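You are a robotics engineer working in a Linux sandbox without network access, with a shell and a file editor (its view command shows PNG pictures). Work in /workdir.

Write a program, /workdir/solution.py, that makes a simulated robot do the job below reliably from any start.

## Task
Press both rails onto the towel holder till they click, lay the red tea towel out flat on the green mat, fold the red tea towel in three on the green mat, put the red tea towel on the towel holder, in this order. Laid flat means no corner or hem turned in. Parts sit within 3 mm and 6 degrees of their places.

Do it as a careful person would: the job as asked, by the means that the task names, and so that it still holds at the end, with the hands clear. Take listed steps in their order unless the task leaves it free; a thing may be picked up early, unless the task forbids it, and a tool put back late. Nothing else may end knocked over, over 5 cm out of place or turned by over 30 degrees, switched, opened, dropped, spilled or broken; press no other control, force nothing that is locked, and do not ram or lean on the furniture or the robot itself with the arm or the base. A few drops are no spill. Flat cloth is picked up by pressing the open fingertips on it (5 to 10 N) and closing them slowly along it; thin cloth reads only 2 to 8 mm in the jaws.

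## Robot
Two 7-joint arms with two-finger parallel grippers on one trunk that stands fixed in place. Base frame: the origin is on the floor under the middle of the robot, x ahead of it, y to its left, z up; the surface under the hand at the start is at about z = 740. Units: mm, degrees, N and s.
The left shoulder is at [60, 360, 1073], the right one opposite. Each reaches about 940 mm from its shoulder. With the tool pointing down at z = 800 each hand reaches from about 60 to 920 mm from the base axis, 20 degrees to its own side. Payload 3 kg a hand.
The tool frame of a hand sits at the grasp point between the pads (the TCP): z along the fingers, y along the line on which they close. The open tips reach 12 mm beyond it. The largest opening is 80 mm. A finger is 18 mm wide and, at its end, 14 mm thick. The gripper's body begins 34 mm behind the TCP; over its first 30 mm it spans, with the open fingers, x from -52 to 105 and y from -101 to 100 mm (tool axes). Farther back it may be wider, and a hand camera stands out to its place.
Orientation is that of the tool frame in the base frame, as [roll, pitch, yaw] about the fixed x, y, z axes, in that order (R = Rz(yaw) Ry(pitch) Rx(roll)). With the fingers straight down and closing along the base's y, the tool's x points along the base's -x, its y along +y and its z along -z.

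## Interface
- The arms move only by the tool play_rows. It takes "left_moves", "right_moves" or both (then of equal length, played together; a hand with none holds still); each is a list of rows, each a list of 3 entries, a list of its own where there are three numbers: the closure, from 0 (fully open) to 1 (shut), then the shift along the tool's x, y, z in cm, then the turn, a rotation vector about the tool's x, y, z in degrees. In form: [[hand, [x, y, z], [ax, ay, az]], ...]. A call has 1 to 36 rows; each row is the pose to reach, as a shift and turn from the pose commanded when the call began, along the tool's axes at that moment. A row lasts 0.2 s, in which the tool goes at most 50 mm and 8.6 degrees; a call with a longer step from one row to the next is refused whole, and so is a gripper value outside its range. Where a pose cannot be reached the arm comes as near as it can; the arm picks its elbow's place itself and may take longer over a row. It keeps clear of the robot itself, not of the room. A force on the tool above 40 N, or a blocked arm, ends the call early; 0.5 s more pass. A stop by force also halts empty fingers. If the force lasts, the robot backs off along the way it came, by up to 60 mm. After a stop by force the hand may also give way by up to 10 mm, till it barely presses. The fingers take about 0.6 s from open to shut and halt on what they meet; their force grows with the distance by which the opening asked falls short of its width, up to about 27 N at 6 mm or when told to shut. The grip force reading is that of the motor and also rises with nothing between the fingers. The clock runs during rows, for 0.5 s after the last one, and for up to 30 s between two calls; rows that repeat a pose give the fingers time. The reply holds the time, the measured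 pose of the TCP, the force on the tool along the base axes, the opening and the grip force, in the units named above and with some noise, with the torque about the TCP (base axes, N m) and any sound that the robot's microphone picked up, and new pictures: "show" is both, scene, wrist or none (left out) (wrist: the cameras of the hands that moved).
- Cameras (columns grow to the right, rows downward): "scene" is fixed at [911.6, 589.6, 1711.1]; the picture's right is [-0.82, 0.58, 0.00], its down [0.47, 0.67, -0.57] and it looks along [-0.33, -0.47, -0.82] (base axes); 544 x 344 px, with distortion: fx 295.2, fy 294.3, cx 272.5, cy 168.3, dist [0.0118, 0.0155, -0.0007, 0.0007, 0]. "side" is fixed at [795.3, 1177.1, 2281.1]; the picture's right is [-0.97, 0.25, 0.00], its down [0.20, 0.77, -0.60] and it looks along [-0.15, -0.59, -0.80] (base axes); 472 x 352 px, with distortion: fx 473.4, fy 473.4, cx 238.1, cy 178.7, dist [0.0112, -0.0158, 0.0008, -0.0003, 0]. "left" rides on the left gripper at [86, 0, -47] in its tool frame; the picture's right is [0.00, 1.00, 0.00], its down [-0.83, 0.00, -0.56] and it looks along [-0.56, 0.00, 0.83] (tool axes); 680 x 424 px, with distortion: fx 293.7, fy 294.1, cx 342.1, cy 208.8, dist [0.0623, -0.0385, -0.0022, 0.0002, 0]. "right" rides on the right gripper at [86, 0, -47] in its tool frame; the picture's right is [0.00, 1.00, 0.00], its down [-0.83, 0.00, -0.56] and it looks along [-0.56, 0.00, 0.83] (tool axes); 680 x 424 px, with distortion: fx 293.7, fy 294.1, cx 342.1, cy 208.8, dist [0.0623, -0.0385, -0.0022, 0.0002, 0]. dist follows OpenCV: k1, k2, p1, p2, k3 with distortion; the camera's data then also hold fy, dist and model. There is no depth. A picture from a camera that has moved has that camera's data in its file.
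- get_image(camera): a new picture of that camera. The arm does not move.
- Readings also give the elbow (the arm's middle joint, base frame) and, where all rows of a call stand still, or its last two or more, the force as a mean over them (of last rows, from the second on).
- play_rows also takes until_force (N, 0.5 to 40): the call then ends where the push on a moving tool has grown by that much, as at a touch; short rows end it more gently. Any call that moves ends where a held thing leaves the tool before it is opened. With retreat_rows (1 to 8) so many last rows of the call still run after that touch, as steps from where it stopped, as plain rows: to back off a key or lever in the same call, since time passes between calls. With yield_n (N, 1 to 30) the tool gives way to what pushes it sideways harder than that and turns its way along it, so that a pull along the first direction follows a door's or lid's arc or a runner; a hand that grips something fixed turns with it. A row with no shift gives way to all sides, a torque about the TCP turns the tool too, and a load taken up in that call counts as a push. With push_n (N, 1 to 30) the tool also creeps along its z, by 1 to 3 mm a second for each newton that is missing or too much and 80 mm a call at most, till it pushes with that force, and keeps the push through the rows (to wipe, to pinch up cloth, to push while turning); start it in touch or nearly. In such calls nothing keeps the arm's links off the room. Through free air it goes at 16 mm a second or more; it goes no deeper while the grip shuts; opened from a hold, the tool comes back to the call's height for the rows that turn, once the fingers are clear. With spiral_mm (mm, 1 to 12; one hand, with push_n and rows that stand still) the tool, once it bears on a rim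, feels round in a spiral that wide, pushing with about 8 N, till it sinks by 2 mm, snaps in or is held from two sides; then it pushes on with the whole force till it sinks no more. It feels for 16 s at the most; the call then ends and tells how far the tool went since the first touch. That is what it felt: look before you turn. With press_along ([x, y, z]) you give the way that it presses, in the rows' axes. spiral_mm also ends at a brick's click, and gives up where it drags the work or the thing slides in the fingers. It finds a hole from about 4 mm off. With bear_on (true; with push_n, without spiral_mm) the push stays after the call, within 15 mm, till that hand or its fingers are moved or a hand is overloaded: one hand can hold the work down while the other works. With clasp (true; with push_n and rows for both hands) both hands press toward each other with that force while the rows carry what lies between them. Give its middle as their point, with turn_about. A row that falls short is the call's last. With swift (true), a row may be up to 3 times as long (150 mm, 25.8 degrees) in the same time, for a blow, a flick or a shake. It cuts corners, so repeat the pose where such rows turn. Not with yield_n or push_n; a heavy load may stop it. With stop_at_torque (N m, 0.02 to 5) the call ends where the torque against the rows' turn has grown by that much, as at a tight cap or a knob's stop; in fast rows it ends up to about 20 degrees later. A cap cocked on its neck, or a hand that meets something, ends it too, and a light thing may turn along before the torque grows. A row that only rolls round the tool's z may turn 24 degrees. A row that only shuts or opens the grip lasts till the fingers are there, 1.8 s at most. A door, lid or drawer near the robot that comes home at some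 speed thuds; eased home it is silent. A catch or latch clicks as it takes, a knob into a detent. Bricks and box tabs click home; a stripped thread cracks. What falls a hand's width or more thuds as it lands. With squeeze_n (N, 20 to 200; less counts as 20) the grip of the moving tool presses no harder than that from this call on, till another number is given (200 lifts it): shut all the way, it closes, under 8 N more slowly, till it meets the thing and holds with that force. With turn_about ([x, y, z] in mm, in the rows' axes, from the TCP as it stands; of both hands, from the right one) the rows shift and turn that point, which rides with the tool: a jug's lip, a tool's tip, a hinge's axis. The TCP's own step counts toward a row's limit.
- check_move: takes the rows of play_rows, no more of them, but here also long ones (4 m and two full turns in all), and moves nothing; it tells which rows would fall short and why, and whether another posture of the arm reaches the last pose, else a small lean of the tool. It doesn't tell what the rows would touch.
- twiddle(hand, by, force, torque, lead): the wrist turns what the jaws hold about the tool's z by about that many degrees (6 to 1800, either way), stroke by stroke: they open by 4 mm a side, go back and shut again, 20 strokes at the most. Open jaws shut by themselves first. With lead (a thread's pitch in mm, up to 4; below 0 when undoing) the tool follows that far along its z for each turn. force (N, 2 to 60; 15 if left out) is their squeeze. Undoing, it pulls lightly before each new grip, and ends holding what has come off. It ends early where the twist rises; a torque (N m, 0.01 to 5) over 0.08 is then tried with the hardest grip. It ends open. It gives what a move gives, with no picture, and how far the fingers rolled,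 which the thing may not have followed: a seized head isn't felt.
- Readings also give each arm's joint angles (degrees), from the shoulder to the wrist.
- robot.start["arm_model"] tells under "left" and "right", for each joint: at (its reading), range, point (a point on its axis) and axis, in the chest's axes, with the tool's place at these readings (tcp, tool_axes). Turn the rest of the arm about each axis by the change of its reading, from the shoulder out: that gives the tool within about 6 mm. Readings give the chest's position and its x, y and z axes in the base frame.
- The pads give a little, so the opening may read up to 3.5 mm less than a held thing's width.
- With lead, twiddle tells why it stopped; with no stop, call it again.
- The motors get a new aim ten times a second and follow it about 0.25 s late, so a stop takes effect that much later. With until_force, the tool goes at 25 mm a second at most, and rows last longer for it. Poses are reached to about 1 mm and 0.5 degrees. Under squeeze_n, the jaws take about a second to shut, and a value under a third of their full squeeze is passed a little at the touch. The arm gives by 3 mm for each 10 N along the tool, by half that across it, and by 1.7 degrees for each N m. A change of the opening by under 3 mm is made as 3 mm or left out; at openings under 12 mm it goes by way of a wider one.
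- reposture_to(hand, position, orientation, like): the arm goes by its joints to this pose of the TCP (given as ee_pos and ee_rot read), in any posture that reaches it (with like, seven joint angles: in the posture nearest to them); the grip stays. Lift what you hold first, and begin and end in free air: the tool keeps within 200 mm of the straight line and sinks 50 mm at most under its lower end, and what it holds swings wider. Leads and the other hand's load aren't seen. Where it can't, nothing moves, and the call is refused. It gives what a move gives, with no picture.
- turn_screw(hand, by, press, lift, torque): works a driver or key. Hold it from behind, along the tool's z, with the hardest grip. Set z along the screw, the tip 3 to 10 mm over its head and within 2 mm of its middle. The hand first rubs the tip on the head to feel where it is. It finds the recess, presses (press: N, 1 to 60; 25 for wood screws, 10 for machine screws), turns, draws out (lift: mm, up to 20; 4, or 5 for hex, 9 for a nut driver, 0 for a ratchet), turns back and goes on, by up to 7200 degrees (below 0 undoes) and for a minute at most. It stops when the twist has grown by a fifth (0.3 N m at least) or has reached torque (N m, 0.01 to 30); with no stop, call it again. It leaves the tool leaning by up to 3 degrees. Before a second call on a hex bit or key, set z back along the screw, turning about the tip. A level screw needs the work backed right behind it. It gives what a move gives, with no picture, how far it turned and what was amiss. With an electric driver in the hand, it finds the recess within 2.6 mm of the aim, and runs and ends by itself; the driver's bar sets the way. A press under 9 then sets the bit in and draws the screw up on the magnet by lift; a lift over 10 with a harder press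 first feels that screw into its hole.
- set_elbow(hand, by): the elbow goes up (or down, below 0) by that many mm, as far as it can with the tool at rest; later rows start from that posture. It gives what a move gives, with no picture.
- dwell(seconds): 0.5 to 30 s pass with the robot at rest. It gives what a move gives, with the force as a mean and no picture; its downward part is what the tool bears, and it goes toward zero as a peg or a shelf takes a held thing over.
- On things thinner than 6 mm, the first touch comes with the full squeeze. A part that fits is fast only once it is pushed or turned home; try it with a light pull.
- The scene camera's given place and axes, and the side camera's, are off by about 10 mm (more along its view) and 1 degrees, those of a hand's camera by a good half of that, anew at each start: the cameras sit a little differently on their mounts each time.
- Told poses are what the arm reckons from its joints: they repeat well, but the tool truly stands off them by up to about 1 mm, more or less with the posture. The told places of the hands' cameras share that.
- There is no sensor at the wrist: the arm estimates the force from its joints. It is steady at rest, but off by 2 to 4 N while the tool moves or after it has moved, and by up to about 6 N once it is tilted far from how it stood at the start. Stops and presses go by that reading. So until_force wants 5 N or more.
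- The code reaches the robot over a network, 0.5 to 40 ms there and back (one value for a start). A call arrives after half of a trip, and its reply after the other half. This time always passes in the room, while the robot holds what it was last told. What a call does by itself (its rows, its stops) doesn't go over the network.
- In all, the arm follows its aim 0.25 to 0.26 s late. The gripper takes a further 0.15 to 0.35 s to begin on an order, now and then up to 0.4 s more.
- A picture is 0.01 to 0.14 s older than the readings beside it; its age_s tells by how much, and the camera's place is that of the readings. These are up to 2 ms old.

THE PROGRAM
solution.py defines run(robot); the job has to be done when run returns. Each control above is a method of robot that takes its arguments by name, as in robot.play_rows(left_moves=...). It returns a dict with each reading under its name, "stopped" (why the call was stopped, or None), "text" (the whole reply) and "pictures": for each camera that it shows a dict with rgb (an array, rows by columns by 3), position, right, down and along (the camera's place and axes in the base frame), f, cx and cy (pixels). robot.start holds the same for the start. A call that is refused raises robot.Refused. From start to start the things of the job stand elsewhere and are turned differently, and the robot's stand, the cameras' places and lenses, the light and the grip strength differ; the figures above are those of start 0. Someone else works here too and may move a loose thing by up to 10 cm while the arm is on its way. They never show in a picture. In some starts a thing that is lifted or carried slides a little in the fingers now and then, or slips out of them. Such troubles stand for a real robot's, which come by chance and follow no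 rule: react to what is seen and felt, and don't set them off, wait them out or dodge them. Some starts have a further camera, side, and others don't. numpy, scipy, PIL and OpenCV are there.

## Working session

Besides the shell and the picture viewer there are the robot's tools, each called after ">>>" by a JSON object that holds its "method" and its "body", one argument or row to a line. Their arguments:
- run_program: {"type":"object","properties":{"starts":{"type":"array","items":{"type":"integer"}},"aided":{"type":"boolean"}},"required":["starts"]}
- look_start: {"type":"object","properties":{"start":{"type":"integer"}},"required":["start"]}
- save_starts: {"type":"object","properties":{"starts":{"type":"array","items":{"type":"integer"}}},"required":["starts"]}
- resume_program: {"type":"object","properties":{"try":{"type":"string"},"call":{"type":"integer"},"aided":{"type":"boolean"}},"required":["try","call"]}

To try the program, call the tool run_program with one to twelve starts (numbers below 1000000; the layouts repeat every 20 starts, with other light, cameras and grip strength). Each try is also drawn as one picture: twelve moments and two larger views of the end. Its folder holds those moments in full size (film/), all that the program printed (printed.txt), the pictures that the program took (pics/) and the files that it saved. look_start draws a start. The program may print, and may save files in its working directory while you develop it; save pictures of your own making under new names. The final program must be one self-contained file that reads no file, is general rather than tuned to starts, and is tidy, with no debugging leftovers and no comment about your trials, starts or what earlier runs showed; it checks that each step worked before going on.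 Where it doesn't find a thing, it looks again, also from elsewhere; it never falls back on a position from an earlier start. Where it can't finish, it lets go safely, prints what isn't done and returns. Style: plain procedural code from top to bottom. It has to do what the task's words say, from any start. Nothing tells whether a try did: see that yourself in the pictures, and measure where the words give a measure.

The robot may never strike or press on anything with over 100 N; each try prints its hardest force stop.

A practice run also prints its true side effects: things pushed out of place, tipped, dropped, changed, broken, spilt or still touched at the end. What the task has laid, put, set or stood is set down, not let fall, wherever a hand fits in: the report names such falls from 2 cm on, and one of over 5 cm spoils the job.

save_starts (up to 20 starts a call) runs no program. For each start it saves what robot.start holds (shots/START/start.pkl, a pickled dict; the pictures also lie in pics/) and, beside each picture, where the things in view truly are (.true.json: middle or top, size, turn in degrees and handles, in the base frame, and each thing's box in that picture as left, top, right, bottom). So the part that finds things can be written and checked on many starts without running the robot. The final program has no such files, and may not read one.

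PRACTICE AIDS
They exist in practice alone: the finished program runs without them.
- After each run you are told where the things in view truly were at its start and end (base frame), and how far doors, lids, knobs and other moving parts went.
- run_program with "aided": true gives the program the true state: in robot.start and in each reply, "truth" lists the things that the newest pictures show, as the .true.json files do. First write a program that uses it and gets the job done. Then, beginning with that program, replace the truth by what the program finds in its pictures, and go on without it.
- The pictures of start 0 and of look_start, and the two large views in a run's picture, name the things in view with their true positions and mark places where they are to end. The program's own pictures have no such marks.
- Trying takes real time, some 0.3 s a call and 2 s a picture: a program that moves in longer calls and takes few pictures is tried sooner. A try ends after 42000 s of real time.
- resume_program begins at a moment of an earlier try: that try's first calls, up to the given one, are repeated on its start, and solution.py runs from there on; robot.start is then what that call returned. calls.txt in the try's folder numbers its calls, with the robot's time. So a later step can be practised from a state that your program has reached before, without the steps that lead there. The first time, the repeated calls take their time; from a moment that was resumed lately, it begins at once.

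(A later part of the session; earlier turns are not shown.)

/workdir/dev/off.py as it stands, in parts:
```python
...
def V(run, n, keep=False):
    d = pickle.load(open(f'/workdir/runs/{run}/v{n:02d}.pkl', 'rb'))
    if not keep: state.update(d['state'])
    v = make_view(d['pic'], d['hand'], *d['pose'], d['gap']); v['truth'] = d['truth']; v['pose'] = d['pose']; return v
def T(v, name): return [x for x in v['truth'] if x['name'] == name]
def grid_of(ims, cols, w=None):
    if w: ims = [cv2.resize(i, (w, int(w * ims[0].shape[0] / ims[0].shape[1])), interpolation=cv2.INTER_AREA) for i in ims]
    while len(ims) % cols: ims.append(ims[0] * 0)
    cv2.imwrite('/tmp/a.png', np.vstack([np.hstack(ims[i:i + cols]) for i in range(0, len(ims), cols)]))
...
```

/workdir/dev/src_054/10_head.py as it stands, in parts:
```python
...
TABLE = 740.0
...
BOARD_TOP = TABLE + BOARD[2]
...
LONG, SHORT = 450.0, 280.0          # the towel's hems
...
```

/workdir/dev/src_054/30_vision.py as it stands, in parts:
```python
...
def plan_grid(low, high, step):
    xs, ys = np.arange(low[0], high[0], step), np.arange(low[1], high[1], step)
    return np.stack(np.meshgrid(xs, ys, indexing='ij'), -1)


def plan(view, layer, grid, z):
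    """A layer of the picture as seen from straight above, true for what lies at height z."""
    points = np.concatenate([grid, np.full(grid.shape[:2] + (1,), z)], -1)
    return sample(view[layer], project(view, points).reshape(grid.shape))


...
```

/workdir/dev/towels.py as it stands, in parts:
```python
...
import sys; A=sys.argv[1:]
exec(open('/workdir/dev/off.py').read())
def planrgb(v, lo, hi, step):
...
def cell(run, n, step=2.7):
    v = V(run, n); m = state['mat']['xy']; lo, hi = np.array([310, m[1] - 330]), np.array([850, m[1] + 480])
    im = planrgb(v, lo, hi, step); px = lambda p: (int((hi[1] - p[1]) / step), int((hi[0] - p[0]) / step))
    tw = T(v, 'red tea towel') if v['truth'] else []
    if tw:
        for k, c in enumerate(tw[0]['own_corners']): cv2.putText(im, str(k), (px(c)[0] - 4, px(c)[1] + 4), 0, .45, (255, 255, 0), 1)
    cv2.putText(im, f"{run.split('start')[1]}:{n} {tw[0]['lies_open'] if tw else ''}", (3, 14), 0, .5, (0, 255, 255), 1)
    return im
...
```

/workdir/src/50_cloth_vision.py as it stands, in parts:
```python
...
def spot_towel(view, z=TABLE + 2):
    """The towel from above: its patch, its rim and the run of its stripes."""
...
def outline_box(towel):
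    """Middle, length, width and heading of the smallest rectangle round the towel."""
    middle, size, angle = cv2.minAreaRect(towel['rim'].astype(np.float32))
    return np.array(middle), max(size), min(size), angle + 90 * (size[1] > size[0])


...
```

```bash
cd /workdir; cat > /tmp/v.py <<'E'
exec(open('/workdir/dev/off.py').read())
def planrgb(v, lo, hi, step, z):
    g = plan_grid(lo, hi, step); v['f32'] = np.asarray(v['rgb'], np.float32)
    im = np.nan_to_num(plan(v, 'f32', g, z))[::-1, ::-1, ::-1]
    return np.ascontiguousarray(np.clip(im * 1.25, 0, 255).astype(np.uint8))
ims=[]
for a in sys.argv[1:]:
    r,s,n=a.split(':'); v=V(f'{r}_start{s}',int(n)); tw=T(v,'red tea towel')[0]; C=np.array(tw['own_corners']); z=BOARD_TOP+6 if C[:,2].min()>752 else TABLE+2
    t=spot_towel(v,z); m=t['xy']; lo,hi=m-220,m+220
    im=planrgb(v,lo,hi,1.0,z); px=lambda p:(int(hi[1]-p[1]),int(hi[0]-p[0]))
    for k,c in enumerate(C): cv2.putText(im,'%d'%k,(px(c)[0]-4,px(c)[1]+4),0,.5,(255,255,0),1)
    b=outline_box(t); cv2.putText(im,'%s %.2f L%d B%d f%.2f'%(a,tw['lies_open'],b[1],b[2],t['opened']*LONG*SHORT/b[1]/b[2]),(3,16),0,.55,(0,255,255),1); ims.append(im[:440,:440])
    print(a,{k:tw[k] for k in tw if k not in('box','name')})
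grid_of(ims,4)
E
cp /tmp/v.py dev/stack.py; python3 dev/stack.py 054:80:36 054:80:37 054:82:34 054:82:36 054:89:39 054:89:40 054:89:42 054:81:24 054:81:26 054:93:28 054:93:30 050:76:30; sed -n '/> fold_towel/,/< fold_towel/p' runs/054_start80/log.txt | cut -c1-250;  sed -n '/> carry_stack/,/< carry_stack/p' runs/054_start{82,89}/log.txt | cut -c1-250; grep -n -A12 'def clear_place' src/40_rails.py
```

```text
054:80:36 {'centre': [453.0, -5.0, 741.0], 'corners': [[318.0, 216.0, 741.0], [323.0, -229.0, 741.0], [596.0, -224.0, 741.0], [587.0, 208.0, 741.0]], 'top_z': 747.0, 'own_corners': [[318.0, 216.0, 741.0], [587.0, 208.0, 741.0], [596.0, -224.0, 741.0], [323.0, -229.0, 741.0]], 'lies_open': 1.0}
054:80:37 {'centre': [528.0, 76.0, 743.0], 'corners': [[431.0, 211.0, 741.0], [431.0, -60.0, 741.0], [609.0, -59.0, 743.0], [609.0, 215.0, 741.0]], 'top_z': 753.0, 'own_corners': [[574.0, 210.0, 741.0], [575.0, -56.0, 741.0], [431.0, -60.0, 741.0], [431.0, 211.0, 741.0]], 'lies_open': 0.43}
054:82:34 {'centre': [522.0, 30.0, 743.0], 'corners': [[436.0, -103.0, 742.0], [582.0, -112.0, 754.0], [608.0, 160.0, 743.0], [448.0, 169.0, 745.0]], 'top_z': 762.0, 'own_corners': [[436.0, -103.0, 742.0], [448.0, 169.0, 745.0], [608.0, 160.0, 743.0], [583.0, -108.0, 747.0]], 'lies_open': 0.36}
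054:82:36 {'centre': [549.0, -344.0, 762.0], 'corners': [[489.0, -222.0, 756.0], [459.0, -463.0, 755.0], [613.0, -474.0, 773.0], [599.0, -209.0, 759.0]], 'top_z': 790.0, 'own_corners': [[459.0, -463.0, 755.0], [477.0, -279.0, 778.0], [597.0, -212.0, 755.0], [608.0, -424.0, 757.0]], 'lies_open': 0.33}
054:89:39 {'centre': [528.0, -21.0, 743.0], 'corners': [[441.0, -152.0, 742.0], [584.0, -166.0, 741.0], [613.0, 111.0, 754.0], [469.0, 122.0, 741.0]], 'top_z': 754.0, 'own_corners': [[584.0, -166.0, 741.0], [614.0, 106.0, 742.0], [468.0, 121.0, 743.0], [443.0, -142.0, 752.0]], 'lies_open': 0.35}
054:89:40 {'centre': [522.0, -46.0, 745.0], 'corners': [[437.0, -164.0, 748.0], [571.0, -187.0, 745.0], [613.0, 75.0, 742.0], [470.0, 99.0, 741.0]], 'top_z': 765.0, 'own_corners': [[557.0, -189.0, 741.0], [613.0, 75.0, 742.0], [469.0, 92.0, 743.0], [437.0, -164.0, 748.0]], 'lies_open': 0.32}
054:89:42 {'centre': [539.0, -368.0, 760.0], 'corners': [[388.0, -367.0, 757.0], [458.0, -496.0, 755.0], [679.0, -351.0, 761.0], [601.0, -249.0, 772.0]], 'top_z': 788.0, 'own_corners': [[601.0, -257.0, 770.0], [395.0, -367.0, 755.0], [459.0, -494.0, 757.0], [679.0, -351.0, 761.0]], 'lies_open': 0.31}
054:81:24 {'centre': [578.0, 126.0, 743.0], 'corners': [[491.0, 258.0, 747.0], [518.0, -18.0, 741.0], [664.0, -5.0, 744.0], [633.0, 267.0, 741.0]], 'top_z': 758.0, 'own_corners': [[633.0, 267.0, 741.0], [661.0, 0.0, 742.0], [521.0, -13.0, 746.0], [509.0, 259.0, 746.0]], 'lies_open': 0.35}
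054:81:26 {'centre': [633.0, -220.0, 764.0], 'corners': [[506.0, -159.0, 755.0], [661.0, -365.0, 755.0], [769.0, -273.0, 755.0], [616.0, -91.0, 762.0]], 'top_z': 785.0, 'own_corners': [[631.0, -96.0, 755.0], [744.0, -291.0, 755.0], [674.0, -354.0, 769.0], [513.0, -150.0, 760.0]], 'lies_open': 0.31}
054:93:28 {'centre': [517.0, 83.0, 743.0], 'corners': [[451.0, 225.0, 741.0], [436.0, -55.0, 743.0], [581.0, -59.0, 758.0], [593.0, 222.0, 742.0]], 'top_z': 760.0, 'own_corners': [[436.0, -55.0, 743.0], [448.0, 212.0, 751.0], [593.0, 222.0, 742.0], [573.0, -29.0, 741.0]], 'lies_open': 0.36}
054:93:30 {'centre': [516.0, -299.0, 761.0], 'corners': [[423.0, -419.0, 758.0], [562.0, -442.0, 755.0], [603.0, -205.0, 760.0], [479.0, -166.0, 768.0]], 'top_z': 790.0, 'own_corners': [[423.0, -419.0, 758.0], [479.0, -166.0, 768.0], [585.0, -184.0, 755.0], [558.0, -406.0, 755.0]], 'lies_open': 0.31}
050:76:30 {'centre': [459.0, -511.0, 760.0], 'corners': [[319.0, -564.0, 758.0], [583.0, -582.0, 756.0], [575.0, -455.0, 755.0], [347.0, -419.0, 757.0]], 'top_z': 781.0, 'own_corners': [[583.0, -582.0, 756.0], [321.0, -563.0, 760.0], [347.0, -425.0, 755.0], [537.0, -469.0, 755.0]], 'lies_open': 0.31}
 399.8 4234   > fold_towel ({xy:[451.8, -5.6] opened:0.95 cut_off:False} 0)
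 399.8 4234     > pinch ({left:([327.8, -83.2] 1.26) right:([579.8, -77.2] -178.7)})
 421.7 4368       ! call 196 {'push_n': 8} l [327.7, -84.1, 754.6] F[-0.4, 0.0, 7.3] w2.9 r [582.1, -76.3, 754.7] F[-1.0, -1.8, 8.4] w2.7 miss 2  []
 422.6 4375     < pinch True w 2.9 2.7
 422.6 4375     > hang ({left:-90 right:90} [594.8, 74.8] 1060.0 140.0)
 427.6 4418       ! call 199 {'until_force': 5} l [594.3, 205.2, 1060.4] F[0.1, -2.2, 0.2] w2.9 r [594.0, -54.7, 1061.1] F[0.7, 2.6, -1.2] w2.7 miss 11 stopped in row 4 (right hand): the force on the tool changed by as much as was asked; the  []
 427.6 4418     < hang 127.0 w 2.9 2.7
 435.4 4481   < fold_towel True w 29.9 29.8
 356.3 3489     > carry_stack ({xy:[520.4, 31.7] opened:0.34 cut_off:False})
 356.3 3489       > scoop ([526.4, 132.2] [0.1, 1.0] -4.6)
 365.4 3571         ! call 165 {'push_n': 10} r [527.4, 132.9, 755.0] F[1.0, 1.4, 10.0] w5.3 miss 2  []
 366.9 3592       < scoop True w 13.9 4.7
 376.7 3713       > lay_end ([546.7, -268.1] [-0.0, 1.0] 2.4)
 382.2 3793       < lay_end True w 13.9 69.8
 382.2 3793     < carry_stack True w 13.9 69.8
 476.7 4243     > carry_stack ({xy:[527.6, -17.8] opened:0.32 cut_off:False})
 476.7 4243       > scoop ([517.1, -120.7] [-0.1, -1.0] -5.7)
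 487.1 4321         ! call 201 {'push_n': 10} r [518.9, -119.8, 754.8] F[-1.5, -0.9, 10.1] w7.6 miss 3  []
 488.7 4336       < scoop True w 13.7 7.0
 488.7 4336       > lay_end ([516.6, -125.7] [-0.1, -1.0] -5.7)
 492.5 4373       < lay_end True w 13.7 70.6
 492.5 4373     < carry_stack False w 13.7 70.6
 495.8 4382     > carry_stack ({xy:[522.5, -38.8] opened:0.30 cut_off:False})
 495.8 4382       > scoop ([509.3, -127.7] [-0.1, -1.0] -8.0)
 503.8 4443         ! call 209 {'push_n': 10} r [511.2, -127.0, 754.8] F[-1.1, -1.8, 8.6] w7.6 miss 3  []
 505.3 4463       < scoop True w 13.7 6.2
 515.7 4588       > lay_end ([589.9, -334.9] [0.9, 0.5] 118.1)
 521.1 4659       < lay_end True w 13.7 70.3
 521.1 4659     < carry_stack True w 13.7 70.3
321:def clear_place():
322-    """Where the holder leaves the hands and the towel room on the mat."""
323-    middle = state['mat']['xy'][1]
324-    rails, plate = holder_reach()
325-    y = max(min(middle - 335 - rails, middle - 265 - plate), middle - WALL + 24 + plate)
326-    return slid_to(min(y, state['board']['xy'][1]))
327-
328-
```

View /tmp/a.png

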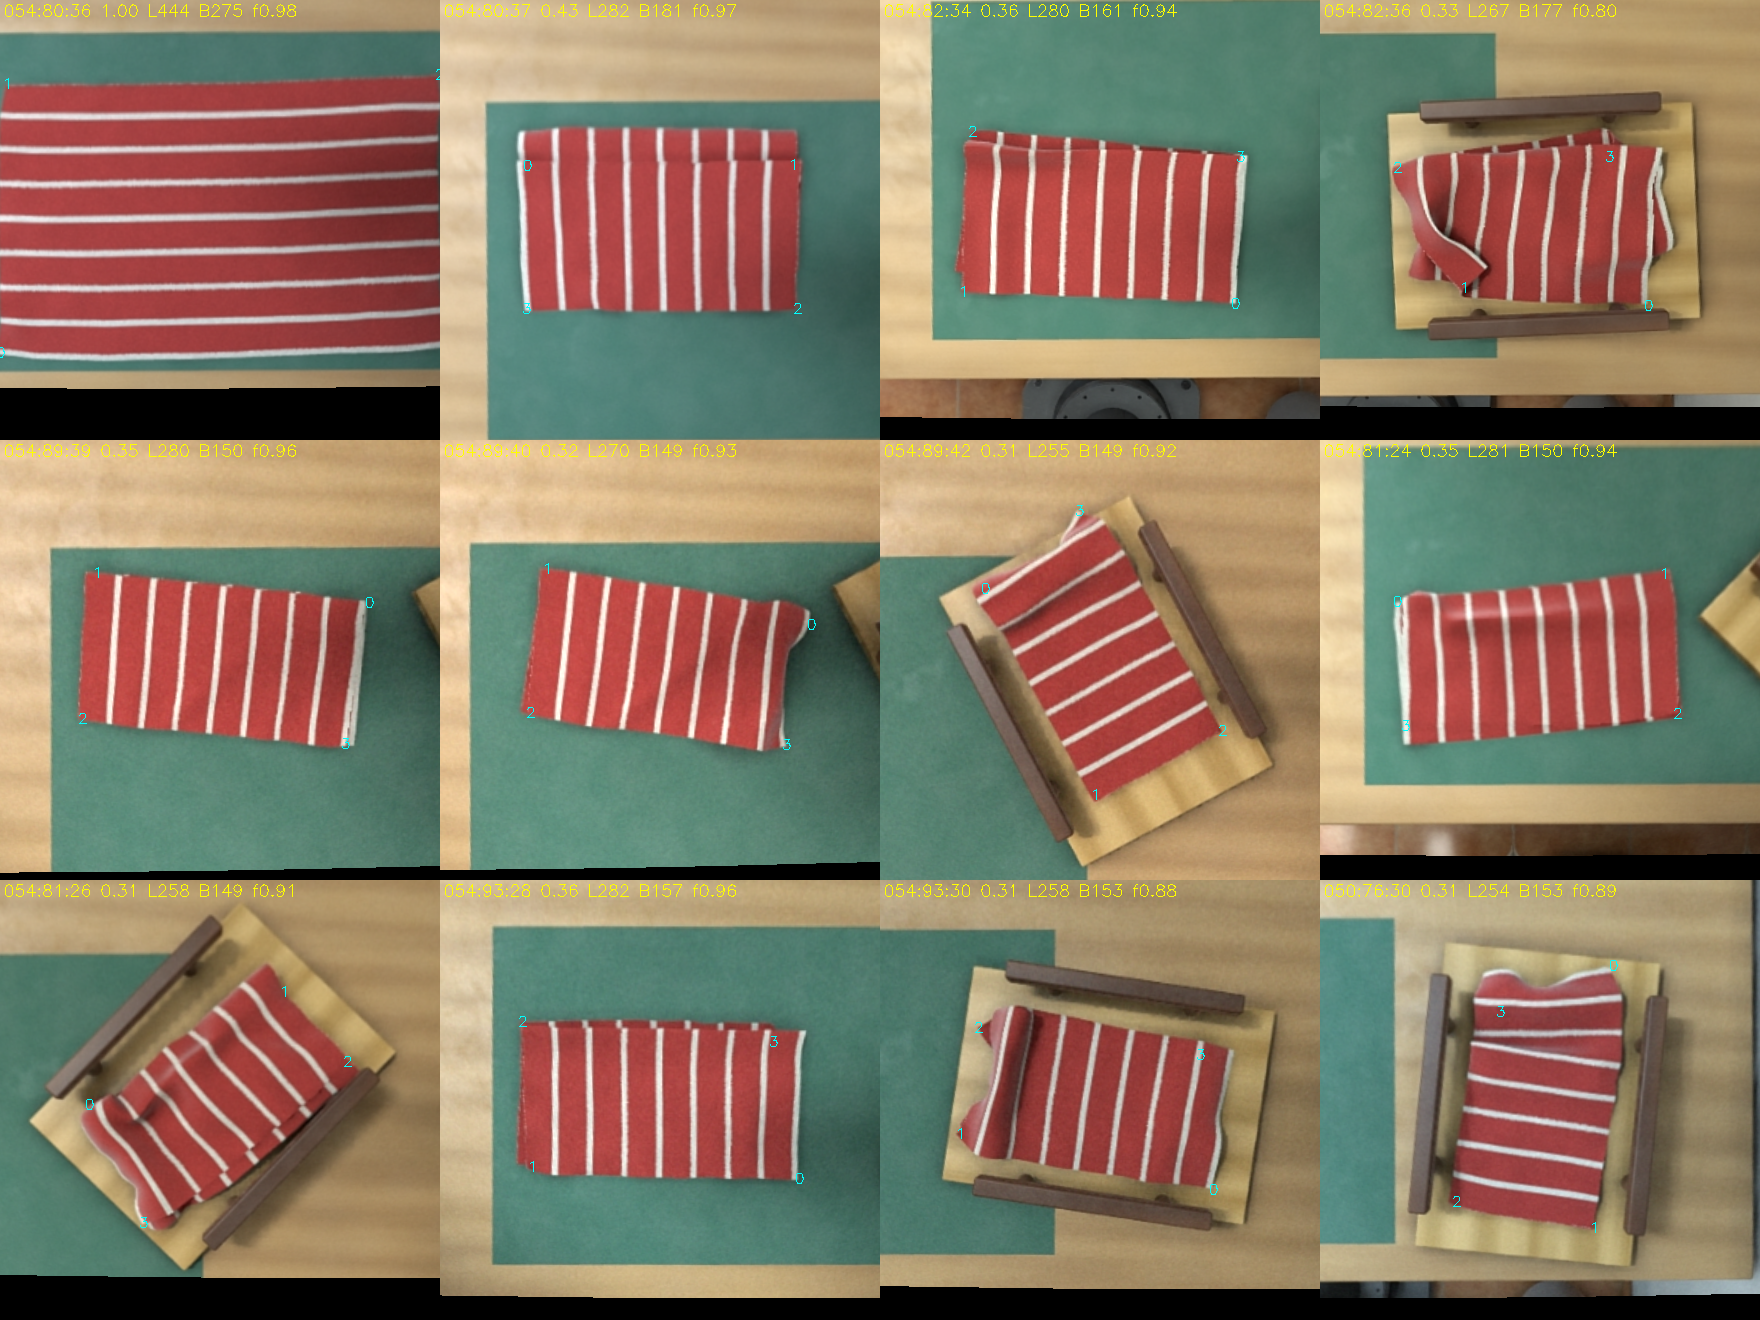

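```bash
cd /workdir; grep -n LANDING dev/src_050/10_head.py; cat dev/edit.py; grep -n "'long'" src/*.py | grep -v '^src/50' ; sed -n '/^def holder_reach/,/^def clear_place/p' src/40_rails.py; sed -n '/^def move_holder/,/^def /p' src/40_rails.py; sed -n '/^def surface/,/^def /p' src/*.py
```

```text
29:LANDING = [50, 46, 36, 26, 17]      # heights at which a held hem comes straight down at last
def edit(p, *pairs):
    s=open('/workdir/src/'+p).read()
    for a,b in pairs:
        if isinstance(a,tuple):
            i=s.index(a[0]); j=s.index(a[1],i) if a[1] else len(s); s=s[:i]+b+s[j:]
        else:
            assert s.count(a)==1,(p,a); s=s.replace(a,b)
    open('/workdir/src/'+p,'w').write(s)
def holder_reach():
    """How far the rails and the board stand out from the holder's middle along y."""
    extent = np.abs([way(state['board']['yaw'])[1], way(state['board']['yaw'] + 90)[1]])
    return extent @ [BAR[0] / 2, SEAT + BAR[1] / 2], extent @ BOARD[:2] / 2


def diagonals():
    """From the holder's middle to the two feet of one rail."""
    yaw = state['board']['yaw']
    return np.array([along * FEET * way(yaw) + SEAT * way(yaw + 90) for along in (1, -1)])


def pull_plan(shift):
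    """Of the two pulls along diagonals that add up to a shift, the handier one: start, way to the foot, pull, tool axes."""
    board, plans = state['board'], []
    for diagonal, share in zip(diagonals(), np.linalg.solve(diagonals().T, shift)):
        normal, pull = board['yaw'] + 90 * np.sign(share), share * diagonal
        start = board['xy'] + np.sign(share) * diagonal - 31 * way(normal)
        on_table = board['xy'][0] + pull[0] - state['mat']['xy'][0] + FRONT - 120
        for yaw, pitch in ((normal, -20), (normal + 180, 20)):
            room = min(min(room_at_wall(xy, yaw), spare_reach('right', at(xy, BOARD_TOP + 18), down(yaw, pitch)),
                           148 - abs(nearest_turn(yaw - easy_yaw('right', xy), 0, 360))) for xy in (start, start + pull))
            plans.append(((np.linalg.norm(pull) > 10, min(room, on_table)), (start, way(normal), pull, down(yaw, pitch))))
    return max(plans, key=lambda item: item[0])[1]


def slide_holder(robot, xy):
    """Draws the holder over the table by the foot of a rail, low down where that doesn't prise it off; True once seen at xy.

    It follows the foot without turning if the pull runs along the line from its middle.
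    """
    state.setdefault('home', state['board']['xy'])
    for _ in range(6):
        board = state['board']
        if np.linalg.norm(xy - board['xy']) < 18 or state['popped']:
            break
        start, outward, pull, axes = pull_plan(xy - board['xy'])
        mounted = np.sign(outward @ way(board['yaw'] + 90)) in [seat_of(rail) for rail in state['rails']]
        start, foot = (at(start + along * outward, BOARD_TOP + 18) for along in (0, 12))
        if go_alone(robot, 'right', (at(start, 835), axes, 12 if mounted else 5)):
            travel(robot, step=8, until_force=8, right=[(start, axes)])
        if np.linalg.norm(pose('right')[0] - start) < 4:
            travel(robot, step=6, until_force=14, right=[(foot, axes), (foot + at(pull + 6 * unit(pull), 0), axes)])
            board['xy'] = board['xy'] + (pose('right')[0] - foot)[:2]
        position = pose('right')[0] - at(12 * outward, 0)
        travel(robot, step=20, right=[(position, axes), (at(position, 850), axes)])
        if not look_at_holder(robot):
            return False
    return np.linalg.norm(xy - state['board']['xy']) < 35


def slid_to(y):
    """A place for the holder at that y, along a diagonal as far as the table and the reach allow."""
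    x, diagonal = state['board']['xy'][0], max(diagonals(), key=lambda line: abs(line[1]))
    drifted = x + (y - state['board']['xy'][1]) * diagonal[0] / diagonal[1]
    return np.array([np.clip(drifted, min(x, state['mat']['xy'][0] - 50), max(x, 720)), y])


def draw_from_wall(robot, rail, distance):
    """Makes room beside a rail that has fallen by the wall, and slides it out to where it can be gripped."""
    if surface(rail['xy']) == TABLE:
        slide_holder(robot, slid_to(max(state['board']['xy'][1], state['mat']['xy'][1] - WALL + 430)))
    if room_at_wall(rail['xy'], -90) > -8:
        press_and_slide(robot, at(rail['xy'], surface(rail['xy']) + BAR[2] + 13), down(-90, -12), distance * way(90), 14, 6)


def look_for_rails(robot):
    """Both rails, on the holder or, failing that, with one of them on the mat or by the wall."""
    if look_at_holder(robot) and len(state['rails']) == 2:
        return state['rails']
    rails = []
    board, mat = state['board']['xy'], state['mat']['xy']
    for xy, yaw, height in ((board, 0, 400), (mat, 0, 400), (np.array([board[0], mat[1] - WALL + 160]), -60, 330)):
        for rail in spot_rails(look(robot, 'right', xy, yaw, height), xy) if len(rails) < 2 else []:
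            if all(np.linalg.norm(rail['xy'] - other['xy']) > 15 for other in rails):
                rails.append(rail)
    return rails


def mount_rails(robot):
    """Clicks both rails on, also if they slip or fall on the way or have popped off again; True when both are on."""
    clicked = state['clicked']
    for _ in range(14):
        rails = look_for_rails(robot)
        seats = [seat_of(rail) for rail in rails]
        if len(rails) == 2:
            clicked &= set(seats)
        if state['popped']:
            state['popped'] = False
            for rail, seat in zip(rails, seats):
                if seat in clicked and take_standing(robot, rail):
                    press_home(robot, state['clicks'], (22, 30))
                    let_go(robot, ['right'], 44)
            continue
        if len(clicked) == 2:
            return True
        waiting = [(rail, seat) for rail, seat in zip(rails, seats) if seat not in clicked]
        if not waiting:
            continue
        rail, seat = max(waiting, key=lambda item: (stands(item[0]), item[1] != 0))
        room = min(room_at_wall(rail['xy'] + along * way(rail['yaw']), nearest_turn(rail['yaw'], easy_yaw('right', rail['xy'])))
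                   for along in (-95, 95))
        if not stands(rail) and room < 0:
            draw_from_wall(robot, rail, 25 - room)
        elif not stands(rail):
            stand_up(robot, rail)
        else:
            others = [on_board(other['xy'])[1] for other in rails if other is not rail]
            side = seat or -sum(seats) or (1 if on_board(rail['xy'])[1] > np.mean(others or [0]) else -1)
            if mount_rail(robot, rail, side):
                clicked.add(side)
    return False


def move_holder(robot, xy):
    """Slides the holder to a place and sees to it that its rails are still on."""
    for _ in range(4):
        if state['popped'] and not mount_rails(robot):
            break
        arrived = slide_holder(robot, xy)
        if not state['popped']:
            return arrived
    return False


def clear_place():
def move_holder(robot, xy):
    """Slides the holder to a place and sees to it that its rails are still on."""
    for _ in range(4):
        if state['popped'] and not mount_rails(robot):
            break
        arrived = slide_holder(robot, xy)
        if not state['popped']:
            return arrived
    return False


def clear_place():
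def surface(xy):
    return BOARD_TOP if np.all(np.abs(on_board(xy)) < np.array(BOARD[:2]) / 2) else TABLE


def stands(rail):
```

```bash
cd /workdir; python3 - <<'E'
import glob,re
R=[]
for f in sorted(glob.glob('runs/05[04]_*/log.txt')):
    L=open(f).read()
    for m in re.finditer(r'> hang_and_lay \(\{left:([-\d.]+) right:([-\d.]+)\} 240.*?< hang ([\d.]+) w ([\d.]+) ([\d.]+).*?photo v(\d+) \w+ call \d+ ([\d.]+)',L,re.S):
        R.append((float(m.group(3)),float(m.group(7)),f.split('/')[1][:3]+':'+f.split('start')[1][:2]+':'+m.group(6),m.group(1),m.group(2),m.group(4),m.group(5)))
for r in sorted(R): print(*r,end=' | ')
E
```

```text
82.2 0.33 054:82:44 -64.0 88.2 7.1 2.2 | 84.6 0.19 050:67:20 -60.4 94.4 12.4 3.2 | 102.1 0.45 050:67:24 -76.2 74.8 3.0 1.9 | 103.9 0.21 050:67:22 -66.7 85.4 4.3 2.7 | 104.9 0.33 050:75:27 -84.7 67.0 3.3 4.1 | 115.3 0.37 050:76:36 -67.5 99.3 4.0 2.9 | 123.5 0.36 050:67:16 -83.1 79.5 5.9 1.9 | 127.2 0.29 050:65:52 -74.5 91.2 3.6 2.6 | 129.3 0.42 050:72:30 -69.5 103.6 2.9 3.1 | 138.1 0.39 054:89:23 -59.9 140.9 13.4 3.1 | 138.4 0.34 054:99:23 -48.1 105.1 3.4 3.1 | 155.9 0.48 054:83:37 -66.1 24.8 6.8 3.6 | 157.2 0.44 054:86:31 -60.5 101.1 1.8 2.9 | 159.4 0.38 050:65:54 -74.1 40.7 3.6 3.0 | 160.6 0.4 054:82:46 -77.2 94.3 2.2 2.5 | 161.4 0.52 050:67:26 -87.6 56.0 3.5 3.0 | 162.0 0.49 050:77:46 -65.7 97.0 3.1 2.4 | 163.3 0.54 054:90:38 -65.2 53.8 2.9 2.9 | 163.6 0.5 050:74:19 -58.2 103.1 3.4 2.1 | 165.6 0.57 050:63:16 -69.3 84.2 5.4 1.9 | 166.9 0.48 050:75:18 -78.4 37.7 6.7 3.0 | 168.0 0.46 050:78:18 -90.1 35.0 4.6 4.6 | 171.1 0.43 054:84:16 -67.5 127.6 3.4 3.1 | 173.2 0.45 054:88:28 -73.5 110.2 3.5 3.5 | 173.7 0.51 054:80:16 -78.3 53.8 6.1 2.0 | 175.0 0.4 050:74:17 -68.5 117.9 5.0 4.4 | 175.4 0.27 050:77:57 -64.6 82.6 6.6 8.8 | 178.6 0.55 054:90:21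 -66.8 77.2 3.2 3.5 | 178.7 0.49 050:61:16 -68.0 92.5 4.2 3.1 | 179.2 0.28 050:76:54 -68.7 92.3 5.4 4.3 | 179.5 0.34 054:88:35 -68.0 38.4 2.8 3.5 | 179.5 0.5 050:77:34 -65.3 82.3 4.5 3.1 | 179.7 0.48 050:63:25 -59.8 94.1 4.5 2.7 | 181.3 0.21 054:88:30 -66.0 103.5 5.0 1.8 | 183.4 0.4 054:83:43 -67.0 38.0 3.2 2.9 | 183.5 0.35 054:83:26 -69.9 110.5 4.0 2.9 | 183.9 0.41 050:77:49 -66.4 80.7 3.8 3.8 | 185.1 0.37 054:84:37 -67.8 74.0 2.8 4.3 | 186.2 0.46 054:99:31 -63.6 64.2 3.1 3.1 | 186.5 0.39 054:84:25 -72.0 85.7 4.0 4.0 | 187.2 0.27 054:99:16 -60.6 117.3 7.0 3.1 | 189.5 0.56 054:81:16 -69.7 87.8 3.5 11.6 | 189.7 0.44 050:72:38 -69.7 78.1 4.1 3.1 | 189.7 0.53 050:77:51 -68.1 92.0 6.3 3.1 | 189.8 0.48 050:78:30 -70.4 105.4 4.3 3.0 | 190.1 0.48 050:78:46 -73.5 87.2 2.7 4.1 | 192.3 0.31 054:83:35 -80.4 65.9 4.3 2.5 | 192.4 0.57 054:80:42 -79.8 47.0 2.0 3.7 | 193.2 0.55 054:86:29 -70.6 34.2 2.3 2.9 | 193.5 0.55 050:78:25 -63.2 101.3 2.4 4.1 | 194.5 0.35 050:78:36 -55.8 144.0 4.3 3.0 | 195.3 0.51 050:75:29 -81.1 31.1 4.1 3.7 | 196.4 0.51 054:93:16 -72.1 145.9 4.2 3.7 | 197.1 0.56 050:65:18 -70.9 24.5 2.6 2.0 | 197.3 0.42 054:99:39 -70.3 99.4 3.4 4.4 | 198.6 0.62 054:94:33 -83.3 32.6 3.0 5.4 | 199.1 0.51 054:86:18 -64.6 44.1 4.2 3.4 | 199.9 0.57 054:80:26 -73.7 71.7 3.7 2.9 | 200.1 0.54 050:71:16 -80.0 45.2 3.8 3.0 | 206.7 0.33 054:90:27 -62.3 84.6 2.5 2.9 | 207.5 0.37 054:88:33 -82.3 66.4 2.8 12.5 | 207.6 0.45 050:65:16 -87.2 49.8 3.0 3.3 | 209.5 0.62 050:76:38 -60.6 83.8 2.9 2.2 | 211.9 0.55 050:76:16 -71.0 104.3 5.0 2.9 | 212.2 0.39 054:86:40 -64.0 42.3 2.3 2.9 | 212.3 0.52 050:72:16 -74.9 37.0 2.6 2.9 | 214.1 0.52 054:82:16 -71.9 97.3 3.7 2.8 | 214.8 0.32 050:67:18 -56.6 92.2 3.5 1.6 | 215.1 0.5 054:94:43 -64.1 119.9 3.8 2.9 | 216.4 0.55 054:94:53 -71.4 60.1 2.7 2.5 | 218.1 0.51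 054:94:19 -67.9 114.6 4.0 3.1 | 219.3 0.48 054:99:25 -71.6 47.8 2.6 2.9 | 220.7 0.59 050:78:52 -59.2 105.3 3.2 3.2 | 220.9 0.52 050:68:16 -66.7 116.1 3.5 2.7 | 221.6 0.54 054:88:16 -61.7 123.7 3.2 3.0 | 222.3 0.58 050:67:34 -67.6 104.7 2.2 2.7 | 226.3 0.55 054:94:30 -68.8 52.7 2.5 3.4 | 230.5 0.47 050:68:56 -74.6 39.7 2.7 3.2 | 231.5 0.42 054:88:25 -68.1 96.9 3.0 3.8 | 232.1 0.52 054:84:49 -83.8 68.0 2.8 2.8 | 233.2 0.57 050:63:61 -67.5 113.9 3.2 2.6 | 233.9 0.31 054:90:29 -58.7 133.0 2.4 2.9 | 233.9 0.56 050:72:25 -76.6 78.6 2.9 2.6 | 235.3 0.58 054:90:48 -82.1 35.3 2.9 3.4 | 239.8 0.56 054:89:25 -78.5 54.9 2.5 3.1 | 239.9 0.54 050:61:62 -73.7 58.9 2.7 2.8 | 
```

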